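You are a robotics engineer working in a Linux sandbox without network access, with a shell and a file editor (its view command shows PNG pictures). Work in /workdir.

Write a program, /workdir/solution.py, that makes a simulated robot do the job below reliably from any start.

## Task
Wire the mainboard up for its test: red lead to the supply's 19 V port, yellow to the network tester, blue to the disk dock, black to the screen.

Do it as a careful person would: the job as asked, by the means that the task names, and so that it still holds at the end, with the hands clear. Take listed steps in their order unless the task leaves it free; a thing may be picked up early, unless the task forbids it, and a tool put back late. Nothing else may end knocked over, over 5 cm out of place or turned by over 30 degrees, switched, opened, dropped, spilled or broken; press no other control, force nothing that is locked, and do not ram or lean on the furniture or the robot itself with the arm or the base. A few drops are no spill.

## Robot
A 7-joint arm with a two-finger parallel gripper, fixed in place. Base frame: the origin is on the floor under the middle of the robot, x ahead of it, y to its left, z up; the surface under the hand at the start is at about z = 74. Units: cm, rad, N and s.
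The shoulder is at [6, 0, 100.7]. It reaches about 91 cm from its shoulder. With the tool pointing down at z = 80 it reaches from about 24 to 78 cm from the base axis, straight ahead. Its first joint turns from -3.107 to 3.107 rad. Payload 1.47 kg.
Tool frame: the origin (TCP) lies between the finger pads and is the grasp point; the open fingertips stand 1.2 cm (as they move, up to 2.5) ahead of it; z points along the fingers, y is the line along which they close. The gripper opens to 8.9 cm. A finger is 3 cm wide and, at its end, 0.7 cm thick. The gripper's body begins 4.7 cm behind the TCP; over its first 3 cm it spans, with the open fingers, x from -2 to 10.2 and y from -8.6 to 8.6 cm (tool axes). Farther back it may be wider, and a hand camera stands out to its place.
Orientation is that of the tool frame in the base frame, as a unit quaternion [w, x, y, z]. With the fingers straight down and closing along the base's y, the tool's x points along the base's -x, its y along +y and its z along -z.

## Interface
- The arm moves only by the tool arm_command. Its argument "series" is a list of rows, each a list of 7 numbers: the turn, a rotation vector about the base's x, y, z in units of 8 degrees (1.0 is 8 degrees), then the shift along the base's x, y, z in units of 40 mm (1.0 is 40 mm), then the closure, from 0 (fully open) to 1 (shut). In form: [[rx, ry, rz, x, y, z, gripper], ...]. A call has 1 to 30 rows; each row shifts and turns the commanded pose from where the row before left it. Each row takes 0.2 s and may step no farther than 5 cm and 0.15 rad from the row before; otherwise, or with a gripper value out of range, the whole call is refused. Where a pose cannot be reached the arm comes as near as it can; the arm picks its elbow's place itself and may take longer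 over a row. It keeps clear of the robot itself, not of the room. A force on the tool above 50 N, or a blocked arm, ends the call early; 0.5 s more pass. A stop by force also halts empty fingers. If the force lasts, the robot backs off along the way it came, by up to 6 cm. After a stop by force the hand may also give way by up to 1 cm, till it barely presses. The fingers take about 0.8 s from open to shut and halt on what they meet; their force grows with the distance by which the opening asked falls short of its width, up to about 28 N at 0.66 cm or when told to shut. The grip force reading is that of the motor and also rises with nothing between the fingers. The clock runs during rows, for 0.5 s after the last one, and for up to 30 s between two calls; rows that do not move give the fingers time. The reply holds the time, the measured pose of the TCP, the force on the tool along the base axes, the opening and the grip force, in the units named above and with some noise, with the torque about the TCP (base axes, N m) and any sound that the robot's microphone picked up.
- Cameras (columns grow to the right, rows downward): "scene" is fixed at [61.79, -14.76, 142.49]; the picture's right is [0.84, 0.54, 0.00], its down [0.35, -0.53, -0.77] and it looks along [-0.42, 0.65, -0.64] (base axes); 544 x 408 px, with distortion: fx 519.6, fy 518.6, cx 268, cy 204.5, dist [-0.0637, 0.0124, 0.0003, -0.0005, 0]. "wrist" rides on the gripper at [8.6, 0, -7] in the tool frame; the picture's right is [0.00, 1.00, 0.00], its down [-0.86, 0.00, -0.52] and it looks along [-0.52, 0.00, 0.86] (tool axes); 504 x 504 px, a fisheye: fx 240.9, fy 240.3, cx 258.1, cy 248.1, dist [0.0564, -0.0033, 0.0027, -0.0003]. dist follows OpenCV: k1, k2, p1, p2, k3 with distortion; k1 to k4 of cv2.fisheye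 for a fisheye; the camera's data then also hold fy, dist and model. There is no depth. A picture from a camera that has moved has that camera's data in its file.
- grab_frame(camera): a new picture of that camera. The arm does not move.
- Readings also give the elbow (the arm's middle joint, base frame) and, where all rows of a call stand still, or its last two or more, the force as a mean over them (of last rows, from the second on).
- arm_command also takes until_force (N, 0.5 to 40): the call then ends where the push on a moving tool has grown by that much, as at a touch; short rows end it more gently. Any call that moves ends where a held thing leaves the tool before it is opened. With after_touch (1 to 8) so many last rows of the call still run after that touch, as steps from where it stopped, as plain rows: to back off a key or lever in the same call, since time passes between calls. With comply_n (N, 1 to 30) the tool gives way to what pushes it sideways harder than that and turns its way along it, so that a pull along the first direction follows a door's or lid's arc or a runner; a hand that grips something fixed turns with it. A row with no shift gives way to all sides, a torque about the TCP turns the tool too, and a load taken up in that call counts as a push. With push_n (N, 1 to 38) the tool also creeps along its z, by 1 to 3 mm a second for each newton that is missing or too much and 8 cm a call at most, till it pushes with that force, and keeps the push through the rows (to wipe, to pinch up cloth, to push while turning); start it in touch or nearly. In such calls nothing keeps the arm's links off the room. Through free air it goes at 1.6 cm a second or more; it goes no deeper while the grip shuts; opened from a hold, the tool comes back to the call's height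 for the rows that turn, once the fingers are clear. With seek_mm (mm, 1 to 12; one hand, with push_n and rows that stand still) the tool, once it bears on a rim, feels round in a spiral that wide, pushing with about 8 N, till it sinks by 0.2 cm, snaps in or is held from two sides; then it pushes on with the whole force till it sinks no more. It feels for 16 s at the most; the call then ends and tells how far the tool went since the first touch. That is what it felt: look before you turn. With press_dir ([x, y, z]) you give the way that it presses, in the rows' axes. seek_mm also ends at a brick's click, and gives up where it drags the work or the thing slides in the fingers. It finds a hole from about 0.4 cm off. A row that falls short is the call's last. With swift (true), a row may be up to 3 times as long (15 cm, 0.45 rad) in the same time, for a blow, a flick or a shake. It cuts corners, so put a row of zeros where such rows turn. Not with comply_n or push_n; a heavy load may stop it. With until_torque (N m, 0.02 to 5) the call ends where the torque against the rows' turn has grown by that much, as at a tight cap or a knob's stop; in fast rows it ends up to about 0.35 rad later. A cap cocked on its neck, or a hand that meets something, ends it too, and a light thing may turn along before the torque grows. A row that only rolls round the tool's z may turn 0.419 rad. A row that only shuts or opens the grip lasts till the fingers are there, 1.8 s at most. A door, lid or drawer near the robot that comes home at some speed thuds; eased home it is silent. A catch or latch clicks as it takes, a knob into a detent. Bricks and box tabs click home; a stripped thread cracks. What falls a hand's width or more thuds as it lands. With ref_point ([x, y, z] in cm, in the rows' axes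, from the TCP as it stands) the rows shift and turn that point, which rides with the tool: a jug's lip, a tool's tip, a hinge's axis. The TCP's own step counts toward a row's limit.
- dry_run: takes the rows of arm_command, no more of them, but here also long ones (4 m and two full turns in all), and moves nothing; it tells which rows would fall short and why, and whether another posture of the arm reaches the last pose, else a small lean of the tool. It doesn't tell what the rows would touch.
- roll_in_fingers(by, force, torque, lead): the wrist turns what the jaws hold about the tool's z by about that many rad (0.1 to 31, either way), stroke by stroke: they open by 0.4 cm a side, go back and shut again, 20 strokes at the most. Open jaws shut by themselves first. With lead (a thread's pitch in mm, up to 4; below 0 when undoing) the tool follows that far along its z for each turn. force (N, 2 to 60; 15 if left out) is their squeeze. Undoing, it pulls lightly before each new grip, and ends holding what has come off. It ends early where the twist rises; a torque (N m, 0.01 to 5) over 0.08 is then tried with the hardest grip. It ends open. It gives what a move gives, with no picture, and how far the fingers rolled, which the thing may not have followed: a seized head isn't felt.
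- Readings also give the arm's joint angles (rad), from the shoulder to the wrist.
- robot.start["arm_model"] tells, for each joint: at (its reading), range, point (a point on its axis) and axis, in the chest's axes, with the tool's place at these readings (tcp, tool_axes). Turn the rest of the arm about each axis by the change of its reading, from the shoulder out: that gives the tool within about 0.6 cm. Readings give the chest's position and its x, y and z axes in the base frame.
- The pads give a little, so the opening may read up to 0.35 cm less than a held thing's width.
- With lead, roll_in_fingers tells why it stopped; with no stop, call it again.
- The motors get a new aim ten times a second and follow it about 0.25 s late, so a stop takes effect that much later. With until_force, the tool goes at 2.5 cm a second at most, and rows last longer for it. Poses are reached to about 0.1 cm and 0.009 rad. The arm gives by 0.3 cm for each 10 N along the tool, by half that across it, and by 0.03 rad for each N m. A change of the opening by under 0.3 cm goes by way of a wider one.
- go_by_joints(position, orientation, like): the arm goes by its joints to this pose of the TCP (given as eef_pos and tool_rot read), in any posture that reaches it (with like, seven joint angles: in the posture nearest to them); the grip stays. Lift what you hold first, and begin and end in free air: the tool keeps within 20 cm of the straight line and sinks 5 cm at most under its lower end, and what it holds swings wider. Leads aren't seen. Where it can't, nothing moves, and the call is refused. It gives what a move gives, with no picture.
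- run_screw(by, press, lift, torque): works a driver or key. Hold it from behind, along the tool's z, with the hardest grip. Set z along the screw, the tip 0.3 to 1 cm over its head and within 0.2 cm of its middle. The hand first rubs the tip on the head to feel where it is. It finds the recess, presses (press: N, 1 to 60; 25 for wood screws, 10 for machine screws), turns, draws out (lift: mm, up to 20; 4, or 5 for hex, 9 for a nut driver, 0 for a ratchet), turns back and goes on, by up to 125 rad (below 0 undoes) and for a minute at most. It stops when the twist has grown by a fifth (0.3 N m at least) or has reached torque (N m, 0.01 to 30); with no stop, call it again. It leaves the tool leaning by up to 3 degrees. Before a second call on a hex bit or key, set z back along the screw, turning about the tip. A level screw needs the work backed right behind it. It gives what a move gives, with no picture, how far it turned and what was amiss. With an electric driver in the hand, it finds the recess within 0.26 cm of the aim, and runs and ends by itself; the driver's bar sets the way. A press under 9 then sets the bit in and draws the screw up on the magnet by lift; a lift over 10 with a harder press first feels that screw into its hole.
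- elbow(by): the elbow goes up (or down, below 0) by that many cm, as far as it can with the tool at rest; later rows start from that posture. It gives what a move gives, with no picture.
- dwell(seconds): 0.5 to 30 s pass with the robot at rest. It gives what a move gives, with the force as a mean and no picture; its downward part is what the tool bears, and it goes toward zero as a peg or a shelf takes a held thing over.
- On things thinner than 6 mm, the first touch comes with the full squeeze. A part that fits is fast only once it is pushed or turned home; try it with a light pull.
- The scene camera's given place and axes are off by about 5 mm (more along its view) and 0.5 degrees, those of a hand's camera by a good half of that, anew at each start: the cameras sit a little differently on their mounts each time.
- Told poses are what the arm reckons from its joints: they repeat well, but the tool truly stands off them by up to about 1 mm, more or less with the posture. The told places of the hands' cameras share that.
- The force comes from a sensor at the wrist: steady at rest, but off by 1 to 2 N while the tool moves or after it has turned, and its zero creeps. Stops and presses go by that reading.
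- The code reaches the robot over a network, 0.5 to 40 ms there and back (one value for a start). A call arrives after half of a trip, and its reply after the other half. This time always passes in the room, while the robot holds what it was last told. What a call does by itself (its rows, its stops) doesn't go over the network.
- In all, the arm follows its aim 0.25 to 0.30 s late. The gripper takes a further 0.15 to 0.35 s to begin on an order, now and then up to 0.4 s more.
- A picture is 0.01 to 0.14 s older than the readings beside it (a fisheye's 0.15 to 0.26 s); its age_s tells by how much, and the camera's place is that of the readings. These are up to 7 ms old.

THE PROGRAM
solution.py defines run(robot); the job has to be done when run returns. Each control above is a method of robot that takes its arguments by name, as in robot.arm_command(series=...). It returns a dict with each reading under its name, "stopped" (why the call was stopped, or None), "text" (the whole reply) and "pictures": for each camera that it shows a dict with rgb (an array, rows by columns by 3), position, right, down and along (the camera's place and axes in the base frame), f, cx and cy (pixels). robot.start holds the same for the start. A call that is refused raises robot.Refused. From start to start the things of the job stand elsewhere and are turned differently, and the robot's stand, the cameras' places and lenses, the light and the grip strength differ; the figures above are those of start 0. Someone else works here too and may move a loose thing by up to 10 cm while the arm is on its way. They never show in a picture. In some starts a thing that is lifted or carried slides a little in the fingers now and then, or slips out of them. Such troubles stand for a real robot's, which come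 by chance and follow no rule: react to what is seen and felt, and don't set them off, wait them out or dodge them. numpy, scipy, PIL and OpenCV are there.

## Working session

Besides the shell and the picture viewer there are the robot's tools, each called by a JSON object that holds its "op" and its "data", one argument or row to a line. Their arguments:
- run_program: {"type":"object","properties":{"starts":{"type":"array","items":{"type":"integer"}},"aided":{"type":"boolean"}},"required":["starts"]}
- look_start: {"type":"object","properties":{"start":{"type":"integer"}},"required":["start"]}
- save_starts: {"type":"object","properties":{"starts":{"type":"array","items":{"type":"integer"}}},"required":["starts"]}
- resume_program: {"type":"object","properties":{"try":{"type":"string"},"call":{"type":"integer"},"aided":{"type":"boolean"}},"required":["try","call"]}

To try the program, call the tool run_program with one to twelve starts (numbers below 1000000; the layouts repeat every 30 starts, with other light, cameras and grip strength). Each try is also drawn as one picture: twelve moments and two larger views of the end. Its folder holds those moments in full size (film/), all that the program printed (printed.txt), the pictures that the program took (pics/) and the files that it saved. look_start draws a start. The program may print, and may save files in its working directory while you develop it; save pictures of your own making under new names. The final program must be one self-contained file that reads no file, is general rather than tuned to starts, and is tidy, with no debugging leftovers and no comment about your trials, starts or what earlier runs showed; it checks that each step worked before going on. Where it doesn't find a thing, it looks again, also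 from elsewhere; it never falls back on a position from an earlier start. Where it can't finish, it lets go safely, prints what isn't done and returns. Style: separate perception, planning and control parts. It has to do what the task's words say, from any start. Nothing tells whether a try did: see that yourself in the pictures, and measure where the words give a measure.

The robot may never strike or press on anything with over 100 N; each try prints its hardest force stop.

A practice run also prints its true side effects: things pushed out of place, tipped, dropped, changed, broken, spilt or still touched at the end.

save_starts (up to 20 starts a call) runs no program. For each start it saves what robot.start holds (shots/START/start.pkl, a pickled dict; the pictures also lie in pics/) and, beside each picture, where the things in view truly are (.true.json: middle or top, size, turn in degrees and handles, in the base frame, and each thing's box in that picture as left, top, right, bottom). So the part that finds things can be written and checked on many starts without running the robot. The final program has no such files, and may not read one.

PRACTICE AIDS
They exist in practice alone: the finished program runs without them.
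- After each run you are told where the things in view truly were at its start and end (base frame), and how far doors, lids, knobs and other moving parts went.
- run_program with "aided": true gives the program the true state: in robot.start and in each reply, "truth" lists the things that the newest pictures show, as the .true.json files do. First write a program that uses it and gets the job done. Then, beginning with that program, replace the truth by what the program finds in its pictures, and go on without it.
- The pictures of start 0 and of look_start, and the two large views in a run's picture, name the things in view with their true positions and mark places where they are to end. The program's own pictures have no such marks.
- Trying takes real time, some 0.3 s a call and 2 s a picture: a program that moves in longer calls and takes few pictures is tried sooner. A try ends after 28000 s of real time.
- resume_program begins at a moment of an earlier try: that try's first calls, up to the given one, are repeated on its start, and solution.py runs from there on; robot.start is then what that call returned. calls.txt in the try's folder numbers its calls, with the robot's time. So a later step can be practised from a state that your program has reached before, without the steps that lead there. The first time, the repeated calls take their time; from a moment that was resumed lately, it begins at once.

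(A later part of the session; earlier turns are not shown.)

View /workdir/v/a.png

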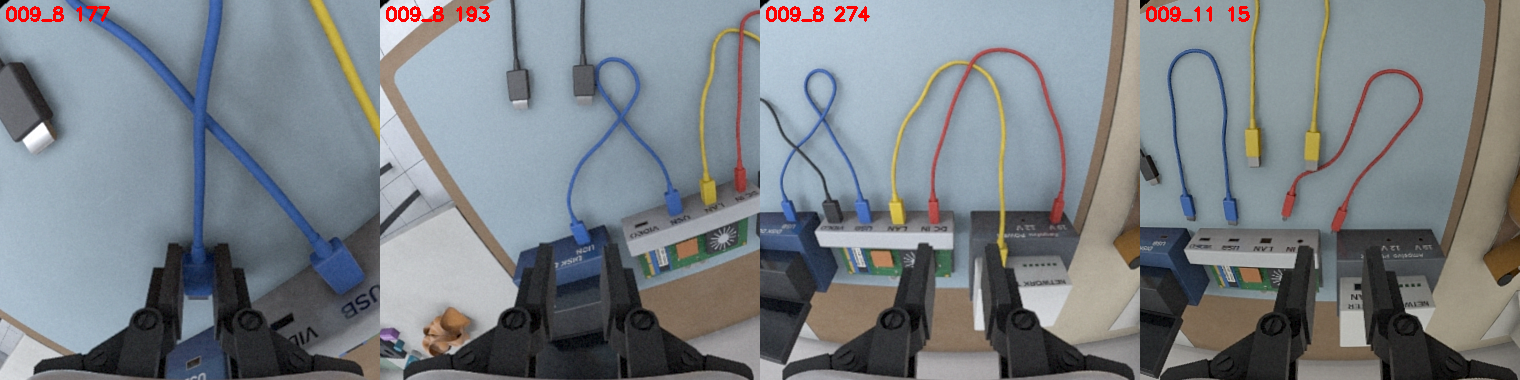

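```bash
cd /workdir && wc -l parts/*.py && cat parts/00_head.py parts/10_things.py parts/20_see.py
```

```text
   76 parts/00_head.py
   68 parts/10_things.py
  227 parts/20_see.py
  172 parts/30_plugs.py
   70 parts/40_kin.py
  120 parts/50_plan.py
   62 parts/60_arm.py
  320 parts/70_job.py
 1115 total
"""Wires the mainboard up: each of the four leads goes from the board to its device."""
from collections import Counter, namedtuple
from functools import lru_cache

import cv2
import numpy as np
from scipy.optimize import least_squares
from scipy.spatial.transform import Rotation

# ======================================================================================
# Geometry (cm, rad)
# ======================================================================================

X, Y, Z = np.eye(3)


def turn(vector):
    return cv2.Rodrigues(np.asarray(vector, float))[0]


def turn_vector(matrix):
    return Rotation.from_matrix(matrix).as_rotvec()


def wrap(angle):
    return (angle + np.pi) % (2 * np.pi) - np.pi


def unit(vectors):
    return vectors / (np.linalg.norm(vectors, axis=-1, keepdims=True) + 1e-12)


def grid(xs, ys, zs):
    return np.stack(np.meshgrid(xs, ys, zs, indexing="ij"), axis=-1).reshape(-1, 3).astype(float)


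def sheet(xs, ys, z=0.0):
    return grid(xs, ys, z).reshape(len(xs), len(ys), 3)


class Pose:
    """A place p and axes R; `a @ b` chains poses, `a(points)` maps points to the parent."""

    def __init__(self, p=(0, 0, 0), R=np.eye(3)):
        self.p, self.R = np.array(p, float), np.array(R, float)

    def __matmul__(self, other):
        return Pose(self(other.p), self.R @ other.R)

    def __call__(self, points):
        return np.asarray(points, float) @ self.R.T + self.p

    def inverse(self):
        return Pose(-self.p @ self.R, self.R.T)

    def shifted(self, by):
        return Pose(self.p + by, self.R)

    @property
    def heading(self):
        return np.arctan2(self.R[1, 0], self.R[0, 0])


def level(p, heading):
    return Pose(p, turn(heading * Z))


def hand_pose(p, heading, lean=0.0):
    """Fingers down and leaning towards `heading`, the hand camera behind them."""
    return Pose(p, turn(heading * Z) @ turn((np.pi - lean) * Y))


def between(a, b, share):
    return Pose(a.p + share * (b.p - a.p), turn(share * turn_vector(b.R @ a.R.T)) @ a.R)


# ======================================================================================
# What the things look like
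#
# Bench frame: on the mat under the middle of the board's port panel; x points into the
# devices, y to the left. Plug frame: middle of the body's front face; x along the tip.
# ======================================================================================

TABLE_HEIGHT = 74.0
MAT_SIZE = np.array([43.0, 50.0])
MAT_MIDDLE = -6.1
TABLE_EDGE = -29.7

FULL_OPENING = 8.9
FINGER_HALF_WIDTH = 1.405
FINGER_THICKNESS = 0.845

Mark = namedtuple("Mark", "style text width height place")
PORTS = {
    "board DC IN": Mark("round hole", "", 0.65, 0.65, (0, 6.3, 2.6)),
    "board LAN": Mark("hole", "", 1.3, 0.92, (0, 2.1, 2.6)),
    "board USB": Mark("hole", "", 1.34, 0.58, (0, -2.1, 2.6)),
    "board VIDEO": Mark("hole", "", 1.52, 0.58, (0, -6.3, 2.6)),
    "supply left": Mark("round rimmed hole", "", 0.72, 0.72, (0, 20.8, 2.4)),
    "supply right": Mark("round rimmed hole", "", 0.72, 0.72, (0, 16.8, 2.4)),
    "tester LAN": Mark("hole", "", 1.3, 0.92, (2.5, 13.2, 7.4)),
    "dock USB": Mark("rimmed hole", "", 1.38, 0.64, (0, -13.3, 2.4)),
    "screen VIDEO": Mark("rim", "", 1.58, 0.64, (2.5, -19.6, 7.2)),
}
LABELS = [
    Mark("dark", "DC IN", 2.85, 0.78, (0.04, 6.31, 3.96)),
    Mark("dark", "LAN", 2.3, 0.8, (0.04, 2.07, 3.96)),
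    Mark("dark", "USB", 2.3, 0.8, (0.04, -2.08, 3.96)),
    Mark("dark", "VIDEO", 3.3, 0.75, (0.04, -6.26, 3.96)),
    Mark("light", "POWER", 3.2, 0.65, (0.04, 14.82, 5.16)),
    Mark("dark", "LAN", 2.3, 0.8, (2.54, 13.17, 8.75)),
    Mark("light", "USB", 2.3, 0.8, (0.04, -13.29, 3.76)),
    Mark("light", "VIDEO", 3.3, 0.75, (2.54, -19.56, 8.56)),
]
LABEL_OVER_PORT = np.array([0.04, -0.03, 1.36])
MARKS = list(PORTS.values()) + LABELS

# Each device as a box: its lowest and its highest corner.
DEVICES = {
    "board": ((0, -8.4, 0), (16, 8.4, 4.7)),
    "supply": ((0, 10.7, 0), (14, 22.9, 5.7)),
    "dock": ((0, -22.9, 0), (14, -10.7, 5.6)),
    "tester": ((2.5, 11.1, 0), (14, 20.8, 10.6)),
    "screen's foot": ((2.5, -22.1, 0), (14, -11.4, 9.5)),
    "screen": ((8, -26, 0), (12, -8, 20.5)),
}

Lead = namedtuple("Lead", "colour width height tip_length tip_width tip_height")
LEADS = [
    Lead("red", 1.1, 1.1, 1.0, 0.55, 0.55),
    Lead("yellow", 1.4, 1.3, 1.3, 1.17, 0.8),
    Lead("blue", 1.6, 0.9, 0.9, 1.2, 0.45),
    Lead("black", 2.0, 1.1, 0.9, 1.39, 0.45),
]
BODY_LENGTH = 3.0
BOOT_LENGTH = 1.0
CABLE_WIDTH = 0.36


def finger_reach(opening):
    """How far the fingertips stand ahead of the TCP; they swing on 5.5 cm links."""
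    return np.sqrt(5.5 ** 2 - (opening / 2 - 0.9) ** 2) - 3.0


# ======================================================================================
# Perception
# ======================================================================================


def sample(image, pixels, method=cv2.INTER_LINEAR, outside=0):
    pixels = np.asarray(pixels, np.float32)
    return cv2.remap(image, pixels[..., 0], pixels[..., 1], method, borderValue=outside)


def peak_offset(before, at, after):
    return np.clip((before - after) / np.minimum(2 * (before - 2 * at + after), -1e-9), -1, 1)


class Picture:
    """An image with its lens and place; a hand camera's also knows the tool's pose."""

    def __init__(self, data, tool=None, mount=None, opening=None):
        self.rgb = np.asarray(data["rgb"], np.float32)
        self.grey = self.rgb.mean(axis=2)
        self.focal = np.array([data["f"], data.get("fy", data["f"])])
        self.centre = np.array([data["cx"], data["cy"]])
        self.dist = np.array(data.get("dist", np.zeros(5)), float)
        self.fisheye = data.get("model") == "fisheye"
        axes = Rotation.from_matrix(np.array([data["right"], data["down"], data["along"]]).T)
        self.tool = tool or Pose()
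        self.mount = mount or self.tool.inverse() @ Pose(data["position"], axes.as_matrix())
        self.opening = opening
        self.clear = np.ones(self.grey.shape, np.uint8)
        if opening is not None:
            self.hide_hand()

    @property
    def pose(self):
        return self.tool @ self.mount

    def lens(self, points):
        """Pixels of points given in the camera's axes."""
        k, side, depth = self.dist, points[..., :2], points[..., 2:]
        radius = np.linalg.norm(side, axis=-1, keepdims=True) + 1e-12
        if self.fisheye:
            t = np.arctan2(radius, depth)
            bent = t * np.polyval([*k[3::-1], 1], t * t)
        else:
            t = radius / np.maximum(depth, 1e-3)
            bent = t * np.polyval([k[4], k[1], k[0], 1], np.minimum(t * t, 1))
        return np.clip(side / radius * bent * self.focal + self.centre, -9999, 9999)

    def pixels(self, points):
        return self.lens(self.pose.inverse()(points))

    def hand_pixels(self, points):
        return self.lens(self.mount.inverse()(points))

    def hide_hand(self):
        rows, columns = np.indices(self.clear.shape)
        self.clear[np.hypot(columns - self.centre[0], rows - self.centre[1]) > 1.14 * self.focal[0]] = 0
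        self.clear[int(self.hand_pixels([2.2, 0, -4.4])[1]):] = 0
        half, end = self.opening / 2, finger_reach(self.opening)
        for side in (1, -1):
            for reach, thick, low, high in ((1.55, 0.8, -0.1, 2.2), (1.55, 1.4, 1.8, 4.5), (1.9, 2.2, 3.9, 6), (1.9, 4.2, 5.2, 7)):
                corners = [(x, side * (half + y), end - z) for x in (-reach, reach) for y in (-0.03, thick) for z in (low, high)]
                cv2.fillConvexPoly(self.clear, cv2.convexHull(self.hand_pixels(corners).round().astype(np.int32)), 0)


# ---- The bench ------------------------------------------------------------------------


def find_mat(pictures):
    """The bench frame, roughly, from the blue mat's outline on the brown table; or None."""
    cell, size = 0.5, 360
    columns, rows = np.meshgrid(np.arange(size), np.arange(size))
    ground = np.stack([columns * cell - 60, rows * cell - 80, np.full(rows.shape, TABLE_HEIGHT)], axis=-1)
    slopes = np.zeros((size, size, 2), np.float32)
    for picture in pictures:
        smooth = cv2.GaussianBlur(picture.rgb, (0, 0), 0.8) + 12
        blueness = np.where(picture.clear, np.log(smooth[..., 2] / smooth[..., 0]), np.nan)
        top = cv2.GaussianBlur(sample(blueness, picture.pixels(ground), outside=np.nan), (5, 5), 1.0)
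        slope = np.nan_to_num(np.stack(np.gradient(top)[::-1], axis=-1)) / 0.15
        slopes += slope / np.maximum(1, np.linalg.norm(slope, axis=-1, keepdims=True)) / len(pictures)
    spectrum = np.fft.rfft2(slopes, axes=(0, 1))
    run_along, one = np.linspace(-1, 1, 80), np.ones(80)
    outline = np.vstack([np.c_[-one, run_along], np.c_[one, run_along], np.c_[run_along, one], np.c_[run_along, -one]])
    inward = np.repeat([[1, 0], [-1, 0], [0, -1], [0, 1]], 80, axis=0)
    best, mat = 0.3, None
    for heading in np.radians(np.arange(0, 180, 1.5)):
        axes = turn(heading * Z)[:2, :2].T
        cells = np.round(outline * MAT_SIZE / 2 @ axes / cell).astype(int) % size
        kernel = np.zeros_like(slopes)
        np.add.at(kernel, (cells[:, 1], cells[:, 0]), inward @ axes / len(outline))
        score = np.fft.irfft2((spectrum * np.conj(np.fft.rfft2(kernel, axes=(0, 1)))).sum(axis=-1))
        if score.max() > best:
            middle = ground.reshape(-1, 3)[score.argmax()]
            best, mat = score.max(), level(middle, heading + np.pi * (axes[0] @ middle[:2] < 0))
    return mat and mat @ Pose(-MAT_MIDDLE * X)


MARK_CELL = 0.04


@lru_cache(maxsize=None)
def draw_mark(mark):
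    """A port or a label as seen from straight ahead."""
    columns, rows = (2 * round((size / 2 + 0.24) / MARK_CELL) + 1 for size in (mark.width, mark.height))
    x, y = np.meshgrid(*((np.arange(4 * n) - (4 * n - 1) / 2) * MARK_CELL / 4 for n in (columns, rows)))
    if mark.text:
        page = cv2.putText(np.zeros((200, 800), np.uint8), mark.text, (20, 140), cv2.FONT_HERSHEY_SIMPLEX, 4, 255, 15)
        left, top, width, height = cv2.boundingRect(page)
        ink = sample(page, np.dstack([left + (x / mark.width + 0.5) * width, top + (y / mark.height + 0.5) * height]))
        drawing = ink if mark.style == "light" else 255 - ink
    else:
        if "round" in mark.style:
            distance = np.hypot(x, y) - mark.width / 2
        else:
            distance = np.maximum(abs(x) - mark.width / 2, abs(y) - mark.height / 2)
        rim, face = {"hole": (0.5, 1), "rimmed hole": (1, 0.55), "rim": (1, 0.15)}[mark.style.replace("round ", "")]
        drawing = np.select([distance < -0.04, distance < 0.04], [0, rim], face)
    return cv2.resize(drawing.astype(np.float32), (columns, rows), interpolation=cv2.INTER_AREA)


def match_mark(picture, bench, mark, reach):
    """Seeks a mark within `reach` of its place on the device's front: (pixel, likeness)."""
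    drawing, margin = draw_mark(mark), int(reach / MARK_CELL)
    rows, columns = np.array(drawing.shape) + 2 * margin
    right, down = np.meshgrid(np.arange(columns) - (columns - 1) / 2, np.arange(rows) - (rows - 1) / 2)
    pixels = picture.pixels(bench(mark.place - MARK_CELL * (right[..., None] * Y + down[..., None] * Z)))
    middle = pixels[rows // 2:, columns // 2:]
    across, upright = np.linalg.norm([middle[0, 1] - middle[0, 0], middle[1, 0] - middle[0, 0]], axis=1)
    core = pixels[margin:-margin, margin:-margin]
    if min(across, upright) < 7 * MARK_CELL or not sample(picture.clear, core, cv2.INTER_NEAREST).all():
        return None, 0.0
    blurred = cv2.GaussianBlur(drawing, (0, 0), 0.8 / across, sigmaY=0.8 / upright)
    likeness = cv2.matchTemplate(sample(picture.grey, pixels, cv2.INTER_CUBIC), blurred, cv2.TM_CCOEFF_NORMED)
    row, column = np.unravel_index(likeness.argmax(), likeness.shape)
    if not (0 < row < 2 * margin and 0 < column < 2 * margin):
        return None, 0.0
    down = row - margin + peak_offset(*likeness[row - 1:row + 2, column])
    right = column - margin + peak_offset(*likeness[row, column - 1:column + 2])
    return picture.pixels(bench(mark.place - MARK_CELL * (right * Y + down * Z))), likeness[row, column]


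def find_marks(picture, bench, marks, reach):
    """The marks that the picture shows: their places on the bench and their pixels."""
    matches = [(mark.place, *match_mark(picture, bench, mark, reach)) for mark in marks]
    found = [(*place, *pixel) for place, pixel, likeness in matches if likeness > 0.68]
    return np.hsplit(np.reshape(found, (-1, 5)), [3])


def finger_outline(opening):
    """Points on the fingers' edges in the tool frame, a step along each, and a step outwards."""
    half, end = opening / 2, finger_reach(opening)
    wide, thick = FINGER_HALF_WIDTH, FINGER_THICKNESS
    edges = [((1.1, 0, -0.13), (-1.1, 0, -0.13), Z, 10),
             ((-wide, 0, -0.5), (-wide, 0, -3.0), -X, 12),
             ((wide, 0.35, 0), (wide, 0.55, 0), Z, 4),
             ((wide, thick, -0.2), (wide, thick, -1.1), Y, 8)]
    outline = [[(p + step + [0, half, end]) * [1, side, 1] for step in (0, 0.01 * unit(np.subtract(b, a)), 0.01 * out)]
               for side in (1, -1) for a, b, out, count in edges for p in np.linspace(a, b, count)]
    return np.array(outline).swapaxes(0, 1)


def find_fingers(pictures, mount, reach):
    """Where the dark fingers end in pictures taken at one opening: (points, pixels, normals)."""
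    outline = finger_outline(pictures[0].opening)
    pixels, along, outward = pictures[0].lens(mount.inverse()(outline))
    normals = unit((along - pixels)[:, ::-1] * [1, -1])
    normals *= np.sign(((outward - pixels) * normals).sum(axis=1, keepdims=True))
    grey = cv2.GaussianBlur(np.mean([picture.grey for picture in pictures], axis=0), (0, 0), 0.7)

    def contrast(places):
        inner, outer = (sample(grey, places + way * normals, cv2.INTER_CUBIC) for way in (-0.8, 0.8))
        return outer - inner

    shifts = np.mgrid[-reach:reach + 1, -reach:reach + 1].reshape(2, -1).T
    scores = np.minimum(contrast(pixels + shifts[:, None]), 30)
    for finger in np.split(np.arange(len(pixels)), 2):
        pixels[finger] += shifts[scores[:, finger].sum(axis=1).argmax()]
    steps = np.arange(-3, 3.01, 0.25)
    profile = contrast(pixels + steps[:, None, None] * normals)
    weight = np.maximum(profile - 0.6 * profile.max(axis=0), 1e-9)
    pixels += (steps @ weight / weight.sum(axis=0))[:, None] * normals
    sharp = profile.max(axis=0) > 8
    return outline[0][sharp], pixels[sharp], normals[sharp]


def calibrate(pictures, bench):
    """Fits the bench's pose and the hand camera's mount to the marks and the open fingers."""
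    told = mount = pictures[0].mount
    values = np.r_[bench.p, bench.heading, np.zeros(6)]
    for marks, reach, finger_reach_px in ((LABELS, 1.6, 24), (MARKS, 0.4, 3), (MARKS, 0.25, 0)):
        seen = [(picture, *find_marks(picture, bench, marks, reach)) for picture in pictures]
        count = sum(len(places) for _, places, _ in seen)
        if count < 8:
            return None
        edge_points, edge_pixels, normals = find_fingers(pictures, mount, finger_reach_px)

        def poses(v):
            return level(v[:3], v[3]), told @ Pose(v[4:7], turn(v[7:]))

        def misfit(v):
            place, camera = poses(v)
            on_marks = [(p.lens(((p.tool @ camera).inverse() @ place)(places)) - pixels).ravel() for p, places, pixels in seen]
            on_fingers = ((pictures[0].lens(camera.inverse()(edge_points)) - edge_pixels) * normals).sum(axis=1)
            return np.concatenate(on_marks + [2 * on_fingers, v[4:7], v[7:] * 80])

        fit = least_squares(misfit, values, loss="soft_l1", f_scale=0.5, x_scale="jac")
        values = fit.x
        bench, mount = poses(values)
        for picture in pictures:
            picture.mount = mount
    log("calib", count, values, np.median(abs(fit.fun[:2 * count])), len(normals), np.median(abs(fit.fun[2 * count:])) / 2)  #D
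    return (bench, mount) if np.median(abs(fit.fun[:2 * count])) < 0.6 else None


def find_19_volt_port(pictures, bench):
    """Reads the labels over the supply's two ports."""
    def reads_19(port):
        place = tuple(PORTS[port].place + LABEL_OVER_PORT)
        likeness = np.array([[match_mark(picture, bench, Mark("light", text, 2.2, 0.8, place), 0.2)[1]
                              for text in ("19 V", "12 V")] for picture in pictures])
        legible = likeness[likeness.min(axis=1) > 0.5]
        log("19V", port, legible.tolist())  #D
        return (legible @ [1, -1]).sum() / max(len(legible), 1)

    return max(("supply left", "supply right"), key=reads_19)
```

```bash
cd /workdir && cat parts/30_plugs.py parts/40_kin.py
```

```text
# ---- The leads ------------------------------------------------------------------------


def ramp(values, low, high):
    return np.clip((values - low) / (high - low), 0, 1)


class View:
    """A picture with, for each lead, a map of how much each pixel has its colour."""

    def __init__(self, picture, bench):
        self.picture = picture
        on_mat = picture.pixels(bench(sheet(np.arange(-26, -1, 0.5), np.arange(-24, 24, 0.5))))
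        colours = sample(picture.rgb, on_mat)[sample(picture.clear, on_mat, cv2.INTER_NEAREST) > 0]
        mat = np.median(colours if len(colours) else picture.rgb[picture.clear > 0], axis=0)
        self.relative = picture.rgb / mat
        r, g, b = cv2.split(cv2.GaussianBlur(self.relative, (0, 0), 0.6) + 0.03)
        self.maps = {"red": ramp((r - g) / (r + g), 0.25, 0.42),
                     "yellow": ramp((g - b) / (g + b), 0.2, 0.36),
                     "blue": ramp((b - r) / (b + r), 0.14, 0.32)}
        light = np.maximum(cv2.blur(cv2.morphologyEx(b, cv2.MORPH_CLOSE, np.ones((49, 49))), (15, 15)), 0.75)
        warmth = (r - b) / (r + b)
        dark = ramp(b / np.minimum(light, 1.2) - 1.5 * np.clip(warmth, -0.04, 0.1), 0.55, 0.38)
        self.maps["black"] = dark * ramp(warmth, 0.23, 0.16) * ramp(sum(self.maps.values()), 0.6, 0.1)
        self.any_lead = np.minimum(sum(self.maps.values()), 1)


def clutter(views, points, but=None):
    """How surely each point lies in a lead (other than `but`): it has to in every view that shows it."""
    unseen = 2
    seen = [sample(np.where(view.picture.clear, view.any_lead - (view.maps[but.colour] if but else 0), unseen),
                   view.picture.pixels(points), cv2.INTER_NEAREST, unseen) for view in views]
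    return np.min(seen, axis=0) % unseen


def body_corners(lead, grow=0.0):
    width, height = lead.width / 2 + grow, lead.height / 2 + grow
    return grid([-BODY_LENGTH - grow, grow], [-width, width], [-height, height])


BOOT = np.array([(-BODY_LENGTH - back, radius * np.cos(angle), radius * np.sin(angle))
                 for back, radius in ((0, 0.36), (BOOT_LENGTH + 0.3, 0.18)) for angle in np.arange(12) * np.pi / 6])


def outside_hull(corners, pixels):
    """Signed distance of pixels from the corners' convex hull."""
    hull = corners[cv2.convexHull(corners.astype(np.float32), returnPoints=False)[:, 0]]
    normals = unit((np.roll(hull, -1, axis=0) - hull)[:, ::-1] * [1, -1])
    return (pixels @ normals.T - (hull * normals).sum(axis=1)).max(axis=1)


def fit_plug(views, lead, plug, leeway=(1, 1, 0, 0, 0, 0.5)):
    """Fits a plug's outline to its colour, with `leeway` to shift and turn in its own axes.

    Gives the pose and how well it fits, up to 1."""
    leeway = np.array(leeway, float)
    free = np.diag(leeway)[leeway > 0]
    body = body_corners(lead, -0.03)

    def pose_at(values):
        return plug @ Pose((values @ free)[:3], turn((values @ free)[3:]))

    def distance(picture, pose, pixels):
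        return np.minimum(*(outside_hull(picture.pixels(pose(part)), pixels) for part in (body, BOOT)))

    values = np.zeros(len(free))
    for softness in (0.1, 0.04):
        pose, patches = pose_at(values), []
        for view in views:
            picture, own = view.picture, view.maps[lead.colour]
            middle = pose(-2 * X)
            scale = picture.focal[0] / np.linalg.norm(middle - picture.pose.p)
            span = np.arange(-3.2 * scale, 3.2 * scale, max(1, scale / 14))
            pixels = picture.pixels(middle) + grid(span, span, 0)[:, :2]
            usable = sample(picture.clear * (view.any_lead - own < 0.5), pixels[None], cv2.INTER_NEAREST)[0] > 0
            pixels = pixels[usable & (distance(picture, pose, pixels) < 0.55 * scale)]
            if len(pixels) > 2.5 * min(scale, 14) ** 2:
                patches.append((picture, pixels, sample(own, pixels[None])[0], scale))
        if not patches:
            return plug, 0.0

        def misfit(v):
            moved = pose_at(v)
            return np.concatenate([0.5 - 0.5 * np.tanh(distance(picture, moved, pixels) / (2 * softness * scale)) - seen
                                   for picture, pixels, seen, scale in patches] + [v])

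        values = least_squares(misfit, values, xtol=1e-3, ftol=1e-4, max_nfev=12).x
    pose = pose_at(values)
    away = np.concatenate([distance(picture, pose, pixels) / scale for picture, pixels, _, scale in patches])
    seen = np.concatenate([patch[2] for patch in patches])
    inner, outer = away < -0.08, away > 0.12
    return pose, seen[inner].sum() / (inner.sum() + 5) - seen[outer].sum() / (outer.sum() + 1)


def find_plugs(view, bench, lead, least_fit=0.55):
    """The lead's plugs that lie on the table, the surest first."""
    cell = 0.15
    ground = sheet(np.arange(-31, 1.5, cell), np.arange(-30, 30, cell), 0.6 * lead.height)
    top = sample(view.maps[lead.colour] * view.picture.clear, view.picture.pixels(bench(ground)))
    top[(ground[..., 0] > -0.4) | (ground[..., 0] < TABLE_EDGE)] = 0
    span = np.arange(-24, 25) * cell
    best, headings = np.zeros_like(top), np.zeros_like(top)
    for heading in np.arange(32) * np.pi / 16:
        along, across, _ = np.moveaxis(sheet(span, span) @ turn(heading * Z), -1, 0)
        beyond = np.maximum(abs(along) - BODY_LENGTH / 2, abs(across) - lead.width / 2)
        on_axis = (abs(across) < 0.22) & (beyond > 0.3) & (beyond < 1.6)
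        zones = ((beyond < 0, 1), ((beyond > 0.35) & (beyond < 0.9), -1), (on_axis & (along < 0), 0.4), (on_axis & (along > 0), -0.4))
        score = cv2.filter2D(top, -1, sum(zone * weight / zone.sum() for zone, weight in zones))
        headings[score > best] = heading
        best = np.maximum(best, score)
    found = []
    for _ in range(4):
        index = np.unravel_index(best.argmax(), best.shape)
        if best[index] < least_fit:
            break
        middle = np.r_[ground[index][:2], lead.height / 2]
        plug, fit = fit_plug([view], lead, bench @ level(middle, headings[index]) @ Pose(BODY_LENGTH / 2 * X))
        log("cand", lead.colour, bench.inverse()(plug.p)[:2], round(np.degrees(wrap(plug.heading - bench.heading))), best[index], fit, truly(lead, plug))  #D
        rear, tip = (bench.inverse() @ plug)([-2 * X, lead.tip_length * X])[:, 0]
        new = all(np.linalg.norm(other(-1.5 * X) - plug(-1.5 * X)) > 0.8 for _, other in found)
        if fit > least_fit and new and rear > TABLE_EDGE and tip < 0.5:
            found.append((fit + best[index], plug))
        best[np.linalg.norm(ground - ground[index], axis=-1) < 1.3] = 0
        best[(abs((plug.inverse() @ bench)(ground) + 2 * X) < [2.8, lead.width / 2 + 0.2, 9]).all(axis=-1)] = 0
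    return [plug for _, plug in sorted(found, key=lambda entry: -entry[0])]


def trace_cable(view, lead, plug, length=10):
    """Poses along the cable, one for each cm from the boot's end on, with x towards the plug."""
    colour = view.maps[lead.colour] * view.picture.clear
    bends = np.radians(np.arange(-39, 40, 3))
    ahead = grid(-np.linspace(0.4, 1.6, 9), [-0.1, 0, 0.1], 0)
    poses, missing = [plug @ Pose([-BODY_LENGTH - BOOT_LENGTH, 0, 0.4 - lead.height / 2])], 0
    while len(poses) <= length and missing < 2:
        ways = [poses[-1] @ level((0, 0, 0), bend) for bend in bends]
        seen = sample(colour, view.picture.pixels([way(ahead) for way in ways])).mean(axis=1)
        poses.append(ways[np.argmax(seen - 0.3 * bends ** 2)] @ Pose(-X))
        missing = missing + 1 if seen.max() < 0.3 else 0
    return poses[:len(poses) - missing]


ROUNDED_EDGES = np.array([-0.15, 0.2])


def held_edges(picture, lead, held):
    """How far ahead of where `held` has them the body's rear and front edges are seen."""
    xs = np.arange(-65, 81) * 0.03

    def rise(x, ys, z):
        colours = sample(picture.rgb, picture.hand_pixels(held(sheet(x + xs, ys, z))), cv2.INTER_CUBIC).mean(axis=1)
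        darkest = np.log(np.maximum(colours.min(axis=1), 0) + 8)
        return np.pad(darkest[6:] - darkest[:-6], 3)

    flank = np.linspace(0.42, lead.width / 2 - 0.08, 4)
    rear = -rise(-BODY_LENGTH, np.r_[flank, -flank], -lead.height / 2)
    front = np.tanh(rise(0, np.linspace(-0.3, 0.3, 7) * lead.tip_width, lead.height / 2) / 0.8)
    tip = round((lead.tip_length - 0.55 * (lead.height - lead.tip_height)) / 0.03)
    tip_end = np.max([np.roll(abs(front), -step) for step in range(tip - 8, tip + 2)], axis=0)
    on_body = np.max([np.roll(abs(front), step) for step in range(9, 45)], axis=0)
    window = abs(xs) < 1.2
    return xs[window][[rear[window].argmax(), (front + 0.5 * tip_end - 0.7 * on_body)[window].argmax()]] + ROUNDED_EDGES


def seated_share(view, bench, lead, port):
    """How much of a plug seated in the port shows the lead's colour; None if it is out of sight."""
    points = np.vstack([grid(np.linspace(-2.6, -1.4, 5), [-0.25, 0.25], 0.2), grid(np.linspace(-4.0, -3.2, 10), 0, 0)])
    pixels = view.picture.pixels(bench(points + PORTS[port].place))[None]
    if not sample(view.picture.clear, pixels, cv2.INTER_NEAREST).all():
        return None
    return sample(cv2.dilate(view.maps[lead.colour], np.ones((3, 3))), pixels).mean()


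# ======================================================================================
# Planning
# ======================================================================================


class Kinematics:
    """Chooses postures: with the camera behind the fingers the wrist works near its stops."""

    def __init__(self, start):
        model = start["arm_model"]
        chest = Pose(start["chest position"], np.array(start["chest axes"]).T)
        self.at = np.array(model["at"])
        self.low, self.high = np.array(model["range"]).T
        self.points = chest(model["point"])
        self.axes = unit(np.array(model["axis"]) @ chest.R.T)
        self.tool = chest @ Pose(model["tcp"], np.array(model["tool_axes"]).T)

    def forward(self, joints):
        R, p = np.eye(3), np.zeros(3)
        points, axes = [], []
        for point, axis, angle in zip(self.points, self.axes, joints - self.at):
            points.append(R @ point + p)
            axes.append(R @ axis)
            R = R @ turn(axis * angle)
            p = points[-1] - R @ point
        tool = Pose(p, R) @ self.tool
        return tool, np.hstack([np.cross(axes, tool.p - np.array(points)) / 30, axes]).T

    def follow(self, joints, goal, steps):
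        """Least joint motion towards the goal; also gives the error that is left."""
        for _ in range(steps):
            tool, jacobian = self.forward(joints)
            error = np.r_[(goal.p - tool.p) / 30, turn_vector(goal.R @ tool.R.T)]
            size = np.linalg.norm(error)
            if size < 2e-3:
                break
            step = np.linalg.solve(jacobian @ jacobian.T + 1e-3 * np.eye(6), error)
            joints = joints + jacobian.T @ step * min(1, 0.6 / size)
        return joints, size

    def track(self, joints, route):
        track = [joints]
        for a, b in zip(route, route[1:]):
            for share in (1 / 3, 2 / 3, 1):
                track.append(self.follow(track[-1], between(a, b, share), 3)[0])
        return np.array(track)

    def strain(self, track):
        """How near a track comes to the joints' stops, and how far it swings the elbow."""
        room = np.minimum(track - self.low, self.high - track)
        strains = 12 * np.maximum(0.08 - room, 0).sum(axis=1) + 0.6 * abs(track[:, 2]) + abs(track[:, 4])
        return strains.max() + 0.3 * strains[-1]

    def posture(self, route, now):
        """The joints at route[0] from which the whole route is easiest, and their strain."""
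        reach = route[0].p - self.points[0]
        bearing = np.arctan2(reach[1], reach[0])
        roll = wrap(bearing - route[0].heading)
        options = []
        for swing in (0, 0.3, -0.3, 0.6, -0.6, 0.9, -0.9, 1.2, -1.2):
            seed = np.array([bearing + swing, 0.3 + 0.4 * abs(swing), -swing, 2.0, 0, 0.8, roll])
            first, error = self.follow(seed, route[0], 20)
            track = self.track(first, route)
            for lap in (0, 2 * np.pi, -2 * np.pi):
                lapped = track + np.r_[np.zeros(6), lap]
                options.append((self.strain(lapped) + 50 * error + 0.05 * abs(lapped[0, 6] - now[6]), lapped[0]))
        strain, joints = min(options, key=lambda option: option[0])
        return np.clip(joints, self.low, self.high), strain
```

```bash
cd /workdir && cat parts/50_plan.py parts/60_arm.py
```

```text
def hand_points(opening):
    """Points on the outside of the fingers, knuckles, palm, camera and wrist."""
    half, end = opening / 2, finger_reach(opening)
    parts = [([-1.45, 1.45], half + 0.9, [0.3, 2]), ([-1.5, 1.5], half + 1.4, [2.2, 4]), ([-1.5, 1.5], half + 2.2, [4.4]),
             ([-1.5, 1.5], half + 3.2, [5.4, 6.3]), ([-1.9, 1.9], 6.5, [7.2, 10]), ([6, 10.3], 1.8, [7.2, 10]), ([-4.5, 4.5], 3.5, [14, 19])]
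    return np.vstack([grid(xs, np.linspace(-wide, wide, 5), end - np.array(heights)) for xs, wide, heights in parts])


def obstacles(ports):
    """The devices and the plugs in these ports, as boxes."""
    plugs = [PORTS[port].place + np.array([(-4.0, -0.9, -7), (0, 0.9, 0.65)]) for port in ports]
    return np.array(list(DEVICES.values()) + plugs)


def intrusion(hand, opening, boxes):
    """How deep the hand (in the bench frame) comes into any box or the margin round it."""
    points = hand(hand_points(opening))[:, None]
    return max(np.minimum(points - boxes[:, 0], boxes[:, 1] - points).min(axis=2).max() + 0.2, 0)


def overhung(places, ports):
    """How much each place on the mat would lie under a lead that hangs from these ports."""
    sideways = [ramp(abs(places[..., 1] - PORTS[port].place[1]), 3.6, 2.0) for port in ports]
    return np.max(sideways + [0 * places[..., 0]], axis=0) * ramp(places[..., 0], -14, -8)


def hindrance(views, bench, lead, plug, cable, seated):
    """A function that tells, per square cm, how bad it is to put a finger down on given places."""
    cell, corner = 0.1, np.array([-17.0, -12.0])
    ground = sheet(np.arange(corner[0], 5, cell), np.arange(corner[1], 12, cell))
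    along, aside = ground[..., 0], abs(ground[..., 1])

    def cells(places):
        return ((plug.inverse()(places)[..., :2] - corner) / cell)[..., ::-1]

    half_width = np.select([along > lead.tip_length, along > 0.3, along > -BODY_LENGTH - 0.3, along > -BODY_LENGTH - BOOT_LENGTH],
                           [-1, lead.tip_width / 2, lead.width / 2, 0.35], -1)
    own = (aside < half_width + 0.2).astype(np.uint8)
    cv2.polylines(own, [cells([pose.p for pose in cable]).round().astype(np.int32)], False, 1, 9)
    around = clutter(views, plug(ground + (0.4 - lead.height / 2) * Z)) * (1 - own)
    bulky = cv2.morphologyEx(around, cv2.MORPH_OPEN, cv2.getStructuringElement(cv2.MORPH_ELLIPSE, (9, 9)))
    raised = clutter(views[-1:], plug(ground + (lead.height / 2 + 0.1) * Z), but=lead)
    across = cv2.morphologyEx(raised * (aside < half_width - 0.05), cv2.MORPH_OPEN, np.ones((2, 2))) > 0.5
    from_crossing = cv2.distanceTransform((~across).astype(np.uint8), cv2.DIST_L2, 3) * cell
    hanging = clutter(views[-1:], plug(ground + 1.4 * Z), but=lead) * overhung((bench.inverse() @ plug)(ground), seated)
    chart = 0.3 * around + 4 * bulky + 4 * raised * ramp(from_crossing, 4.5, 2.5) + 0.2 * raised + 1.5 * hanging
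    keep("chart", chart=(100 * chart).clip(0, 255).astype("u1"))  #D
    return lambda places: sample(chart, cells(places))


# How far behind the body's front the fingers' middle may be, and what that costs.
PLUGGING_HOLDS = {1.9: 0.0, 2.2: 0.1, 2.5: 0.3}
SHIFTING_HOLDS = {3.1: 1.3, 3.6: 1.5, 1.1: 1.2, 0.3: 1.5, -0.4: 2.0}
FINGERTIP_HEIGHT = 0.2
Grasp = namedtuple("Grasp", "cost hand opening hold for_plugging by_cable")


def plan_grasp(views, bench, lead, plug, seated, failed):
    """The best way to take a plug; where it can't be held for plugging, a way to shift it."""
    cable = trace_cable(views[-1], lead, plug)
    hindrance_at, boxes = hindrance(views, bench, lead, plug, cable, seated), obstacles(seated)
    holds = [(back, cost + tight, plug @ Pose([-back, 0, FINGERTIP_HEIGHT - lead.height / 2]), lead.width + 1.1 - 2 * tight, False)
             for back, cost in {**PLUGGING_HOLDS, **SHIFTING_HOLDS}.items() for tight in (0, 0.25)]
    for step in np.arange(0.5, len(cable) - 2, 0.5):
        ends = [between(cable[int(at)], cable[int(at) + 1], at % 1).p for at in (max(step - 1, 0), step + 1)]
        middle = between(cable[int(step)], cable[int(step) + 1], step % 1).p
        heading = np.arctan2(*(ends[0] - ends[1])[1::-1])
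        holds.append((BODY_LENGTH + BOOT_LENGTH + step, 1.6 + 0.1 * step, level(middle - 0.35 * Z, heading), 1.4, True))
    options = []
    for hold, cost, place, opening, by_cable in holds:
        half = np.array([FINGER_HALF_WIDTH, opening / 2 + FINGER_THICKNESS]) + 0.15
        footprint = place(sheet(*np.linspace(-half, half, 30).T))
        cost += hindrance_at(footprint).mean() * 4 * half.prod() * (3 if by_cable else 1)
        cost += 1.2 * sum(count for other, count in failed.items() if abs(other - hold) < 0.65)
        for reverse in (False, True):
            hand = hand_pose(place.p + finger_reach(opening) * Z, place.heading + np.pi * reverse)
            total = cost + 20 * intrusion(bench.inverse() @ hand, opening, boxes) + 2.2 * reverse
            options.append(Grasp(total, hand, opening, hold, hold in PLUGGING_HOLDS and not reverse, by_cable))
    return min(options, key=lambda grasp: grasp.cost)


def pair_up(bench, plugs, ports):
    """Which plug may go to which port without crossing the lead: (plug, port, drawback)."""
    def place(plug):
        return bench.inverse()(plug(-2 * X))

    def side(port):
        return PORTS[port].place[1]

    if len(plugs) == 1:
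        return [(plugs[0], min(ports, key=lambda port: abs(side(port) - place(plugs[0])[1])), 0.0)]
    plugs, ports = sorted(plugs, key=lambda plug: place(plug)[1]), sorted(ports, key=side)
    return [(plug, port, 2 * overhung(place(other), [port]) + 0.03 * np.linalg.norm(place(other) - PORTS[port].place))
            for plug, other, port in zip(plugs, plugs[::-1], ports)]


def plan_parking(views, bench, lead, plug, grasp, ports):
    """A free place near the plug, from under these ports, turned so that the wrist has room."""
    cell, start = 0.25, bench.inverse() @ plug @ Pose(-2 * X)
    ground = sheet(np.arange(-29, 0, cell), np.arange(-27, 27, cell), lead.height / 2)
    itself = (abs(start.inverse()(ground) + 2 * X) < [5.5, lead.width / 2 + 0.5, 9]).all(axis=-1)
    taken = np.where(itself, clutter(views, bench(ground), but=lead), clutter(views, bench(ground)))
    way = (ground - start.p)[..., :2]
    distance = np.linalg.norm(way, axis=-1)
    outside = np.maximum(abs(ground[..., :2] - (-12, 0)) - (6.5, 21), 0).max(axis=-1)
    base = 0.12 * distance + 3 * ramp(distance, 3.5, 2) + 4 * overhung(ground, ports) + 0.15 * outside ** 2 + 9 * (ground[..., 0] > -5)
    headings = [np.arctan2(plug.p[1], plug.p[0]) - bench.heading + twist for twist in (0, 0.3, -0.3)]
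    if grasp.by_cable:
        base += 0.4 * ramp(grasp.hold, 4.5, 8) * (distance + way @ start.R[:2, 0])
        headings = [start.heading]
    span = np.arange(-22, 23) * cell
    options = []
    for heading in headings:
        along, across, _ = np.moveaxis(sheet(span, span) @ turn(heading * Z), -1, 0)
        room = ramp(abs(along - 0.4), 3.8, 2.8) * ramp(abs(across) - lead.width / 2, 2.2, 1.0)
        cost = base + abs(heading - headings[0]) + cv2.filter2D(taken, -1, room) * cell ** 2
        options.append((cost.min(), level(ground.reshape(-1, 3)[cost.argmin()], heading)))
    return bench @ min(options, key=lambda option: option[0])[1] @ Pose(2 * X)


# ======================================================================================
# Control
# ======================================================================================


class Arm:
    """Moves the tool in straight lines and keeps the latest readings."""

    def __init__(self, robot):
        self.robot = robot
        self.kinematics = Kinematics(robot.start)
        self.sounds = ""
        self.note(robot.start)
        self.aim = self.pose
        self.opening = self.width

    def note(self, reply):
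        w, x, y, z = reply["tool_rot"]
        self.pose = Pose(reply["eef_pos"], Rotation.from_quat([x, y, z, w]).as_matrix())
        self.force = np.array(reply.get("mean force", reply["ft_force"]), float)
        self.width = reply["width"]
        self.joints = np.array(reply["joint angles"])
        self.stopped = reply["stopped"]
        self.sounds += str(reply.get("heard", ""))

    def move(self, goal, speed=15.0, rest=0, opening=None, **options):
        """Goes to the goal at `speed` cm/s, then stands `rest` rows. False if it was stopped."""
        if opening is not None:
            self.opening = opening
        closure = float(np.clip(1 - self.opening / FULL_OPENING, 0, 1))
        shift, twist = goal.p - self.aim.p, turn_vector(goal.R @ self.aim.R.T)
        count = int(np.ceil(max(np.linalg.norm(shift) / (0.2 * speed), np.linalg.norm(twist) / 0.12) - 1e-6))
        step = np.r_[twist / np.radians(8), shift / 4] / max(count, 1)
        rows = [step.tolist() + [closure]] * count + [[0.0] * 6 + [closure]] * rest
        for first in range(0, len(rows), 30):
            self.note(self.robot.arm_command(series=rows[first:first + 30], **options))
            if self.stopped:
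                self.aim = self.pose
                return False
        self.aim = goal
        return True

    def shift(self, by, **options):
        return self.move(self.aim.shifted(by), **options)

    def grip(self, opening, rest=3):
        self.move(self.aim, rest=rest, opening=opening)

    def press(self, direction, force, **options):
        self.move(self.aim, rest=10, push_n=force, press_dir=direction.tolist(), **options)
        self.aim = self.pose

    def is_at(self, goal):
        error = goal.inverse() @ self.pose
        return np.linalg.norm(error.p) < 0.3 and np.linalg.norm(turn_vector(error.R)) < 0.05

    def take_posture(self, pose, joints):
        x, y, z, w = Rotation.from_matrix(pose.R).as_quat().tolist()
        self.note(self.robot.go_by_joints(position=pose.p.tolist(), orientation=[w, x, y, z], like=joints.tolist()))
        self.aim = self.pose if self.stopped else pose
```

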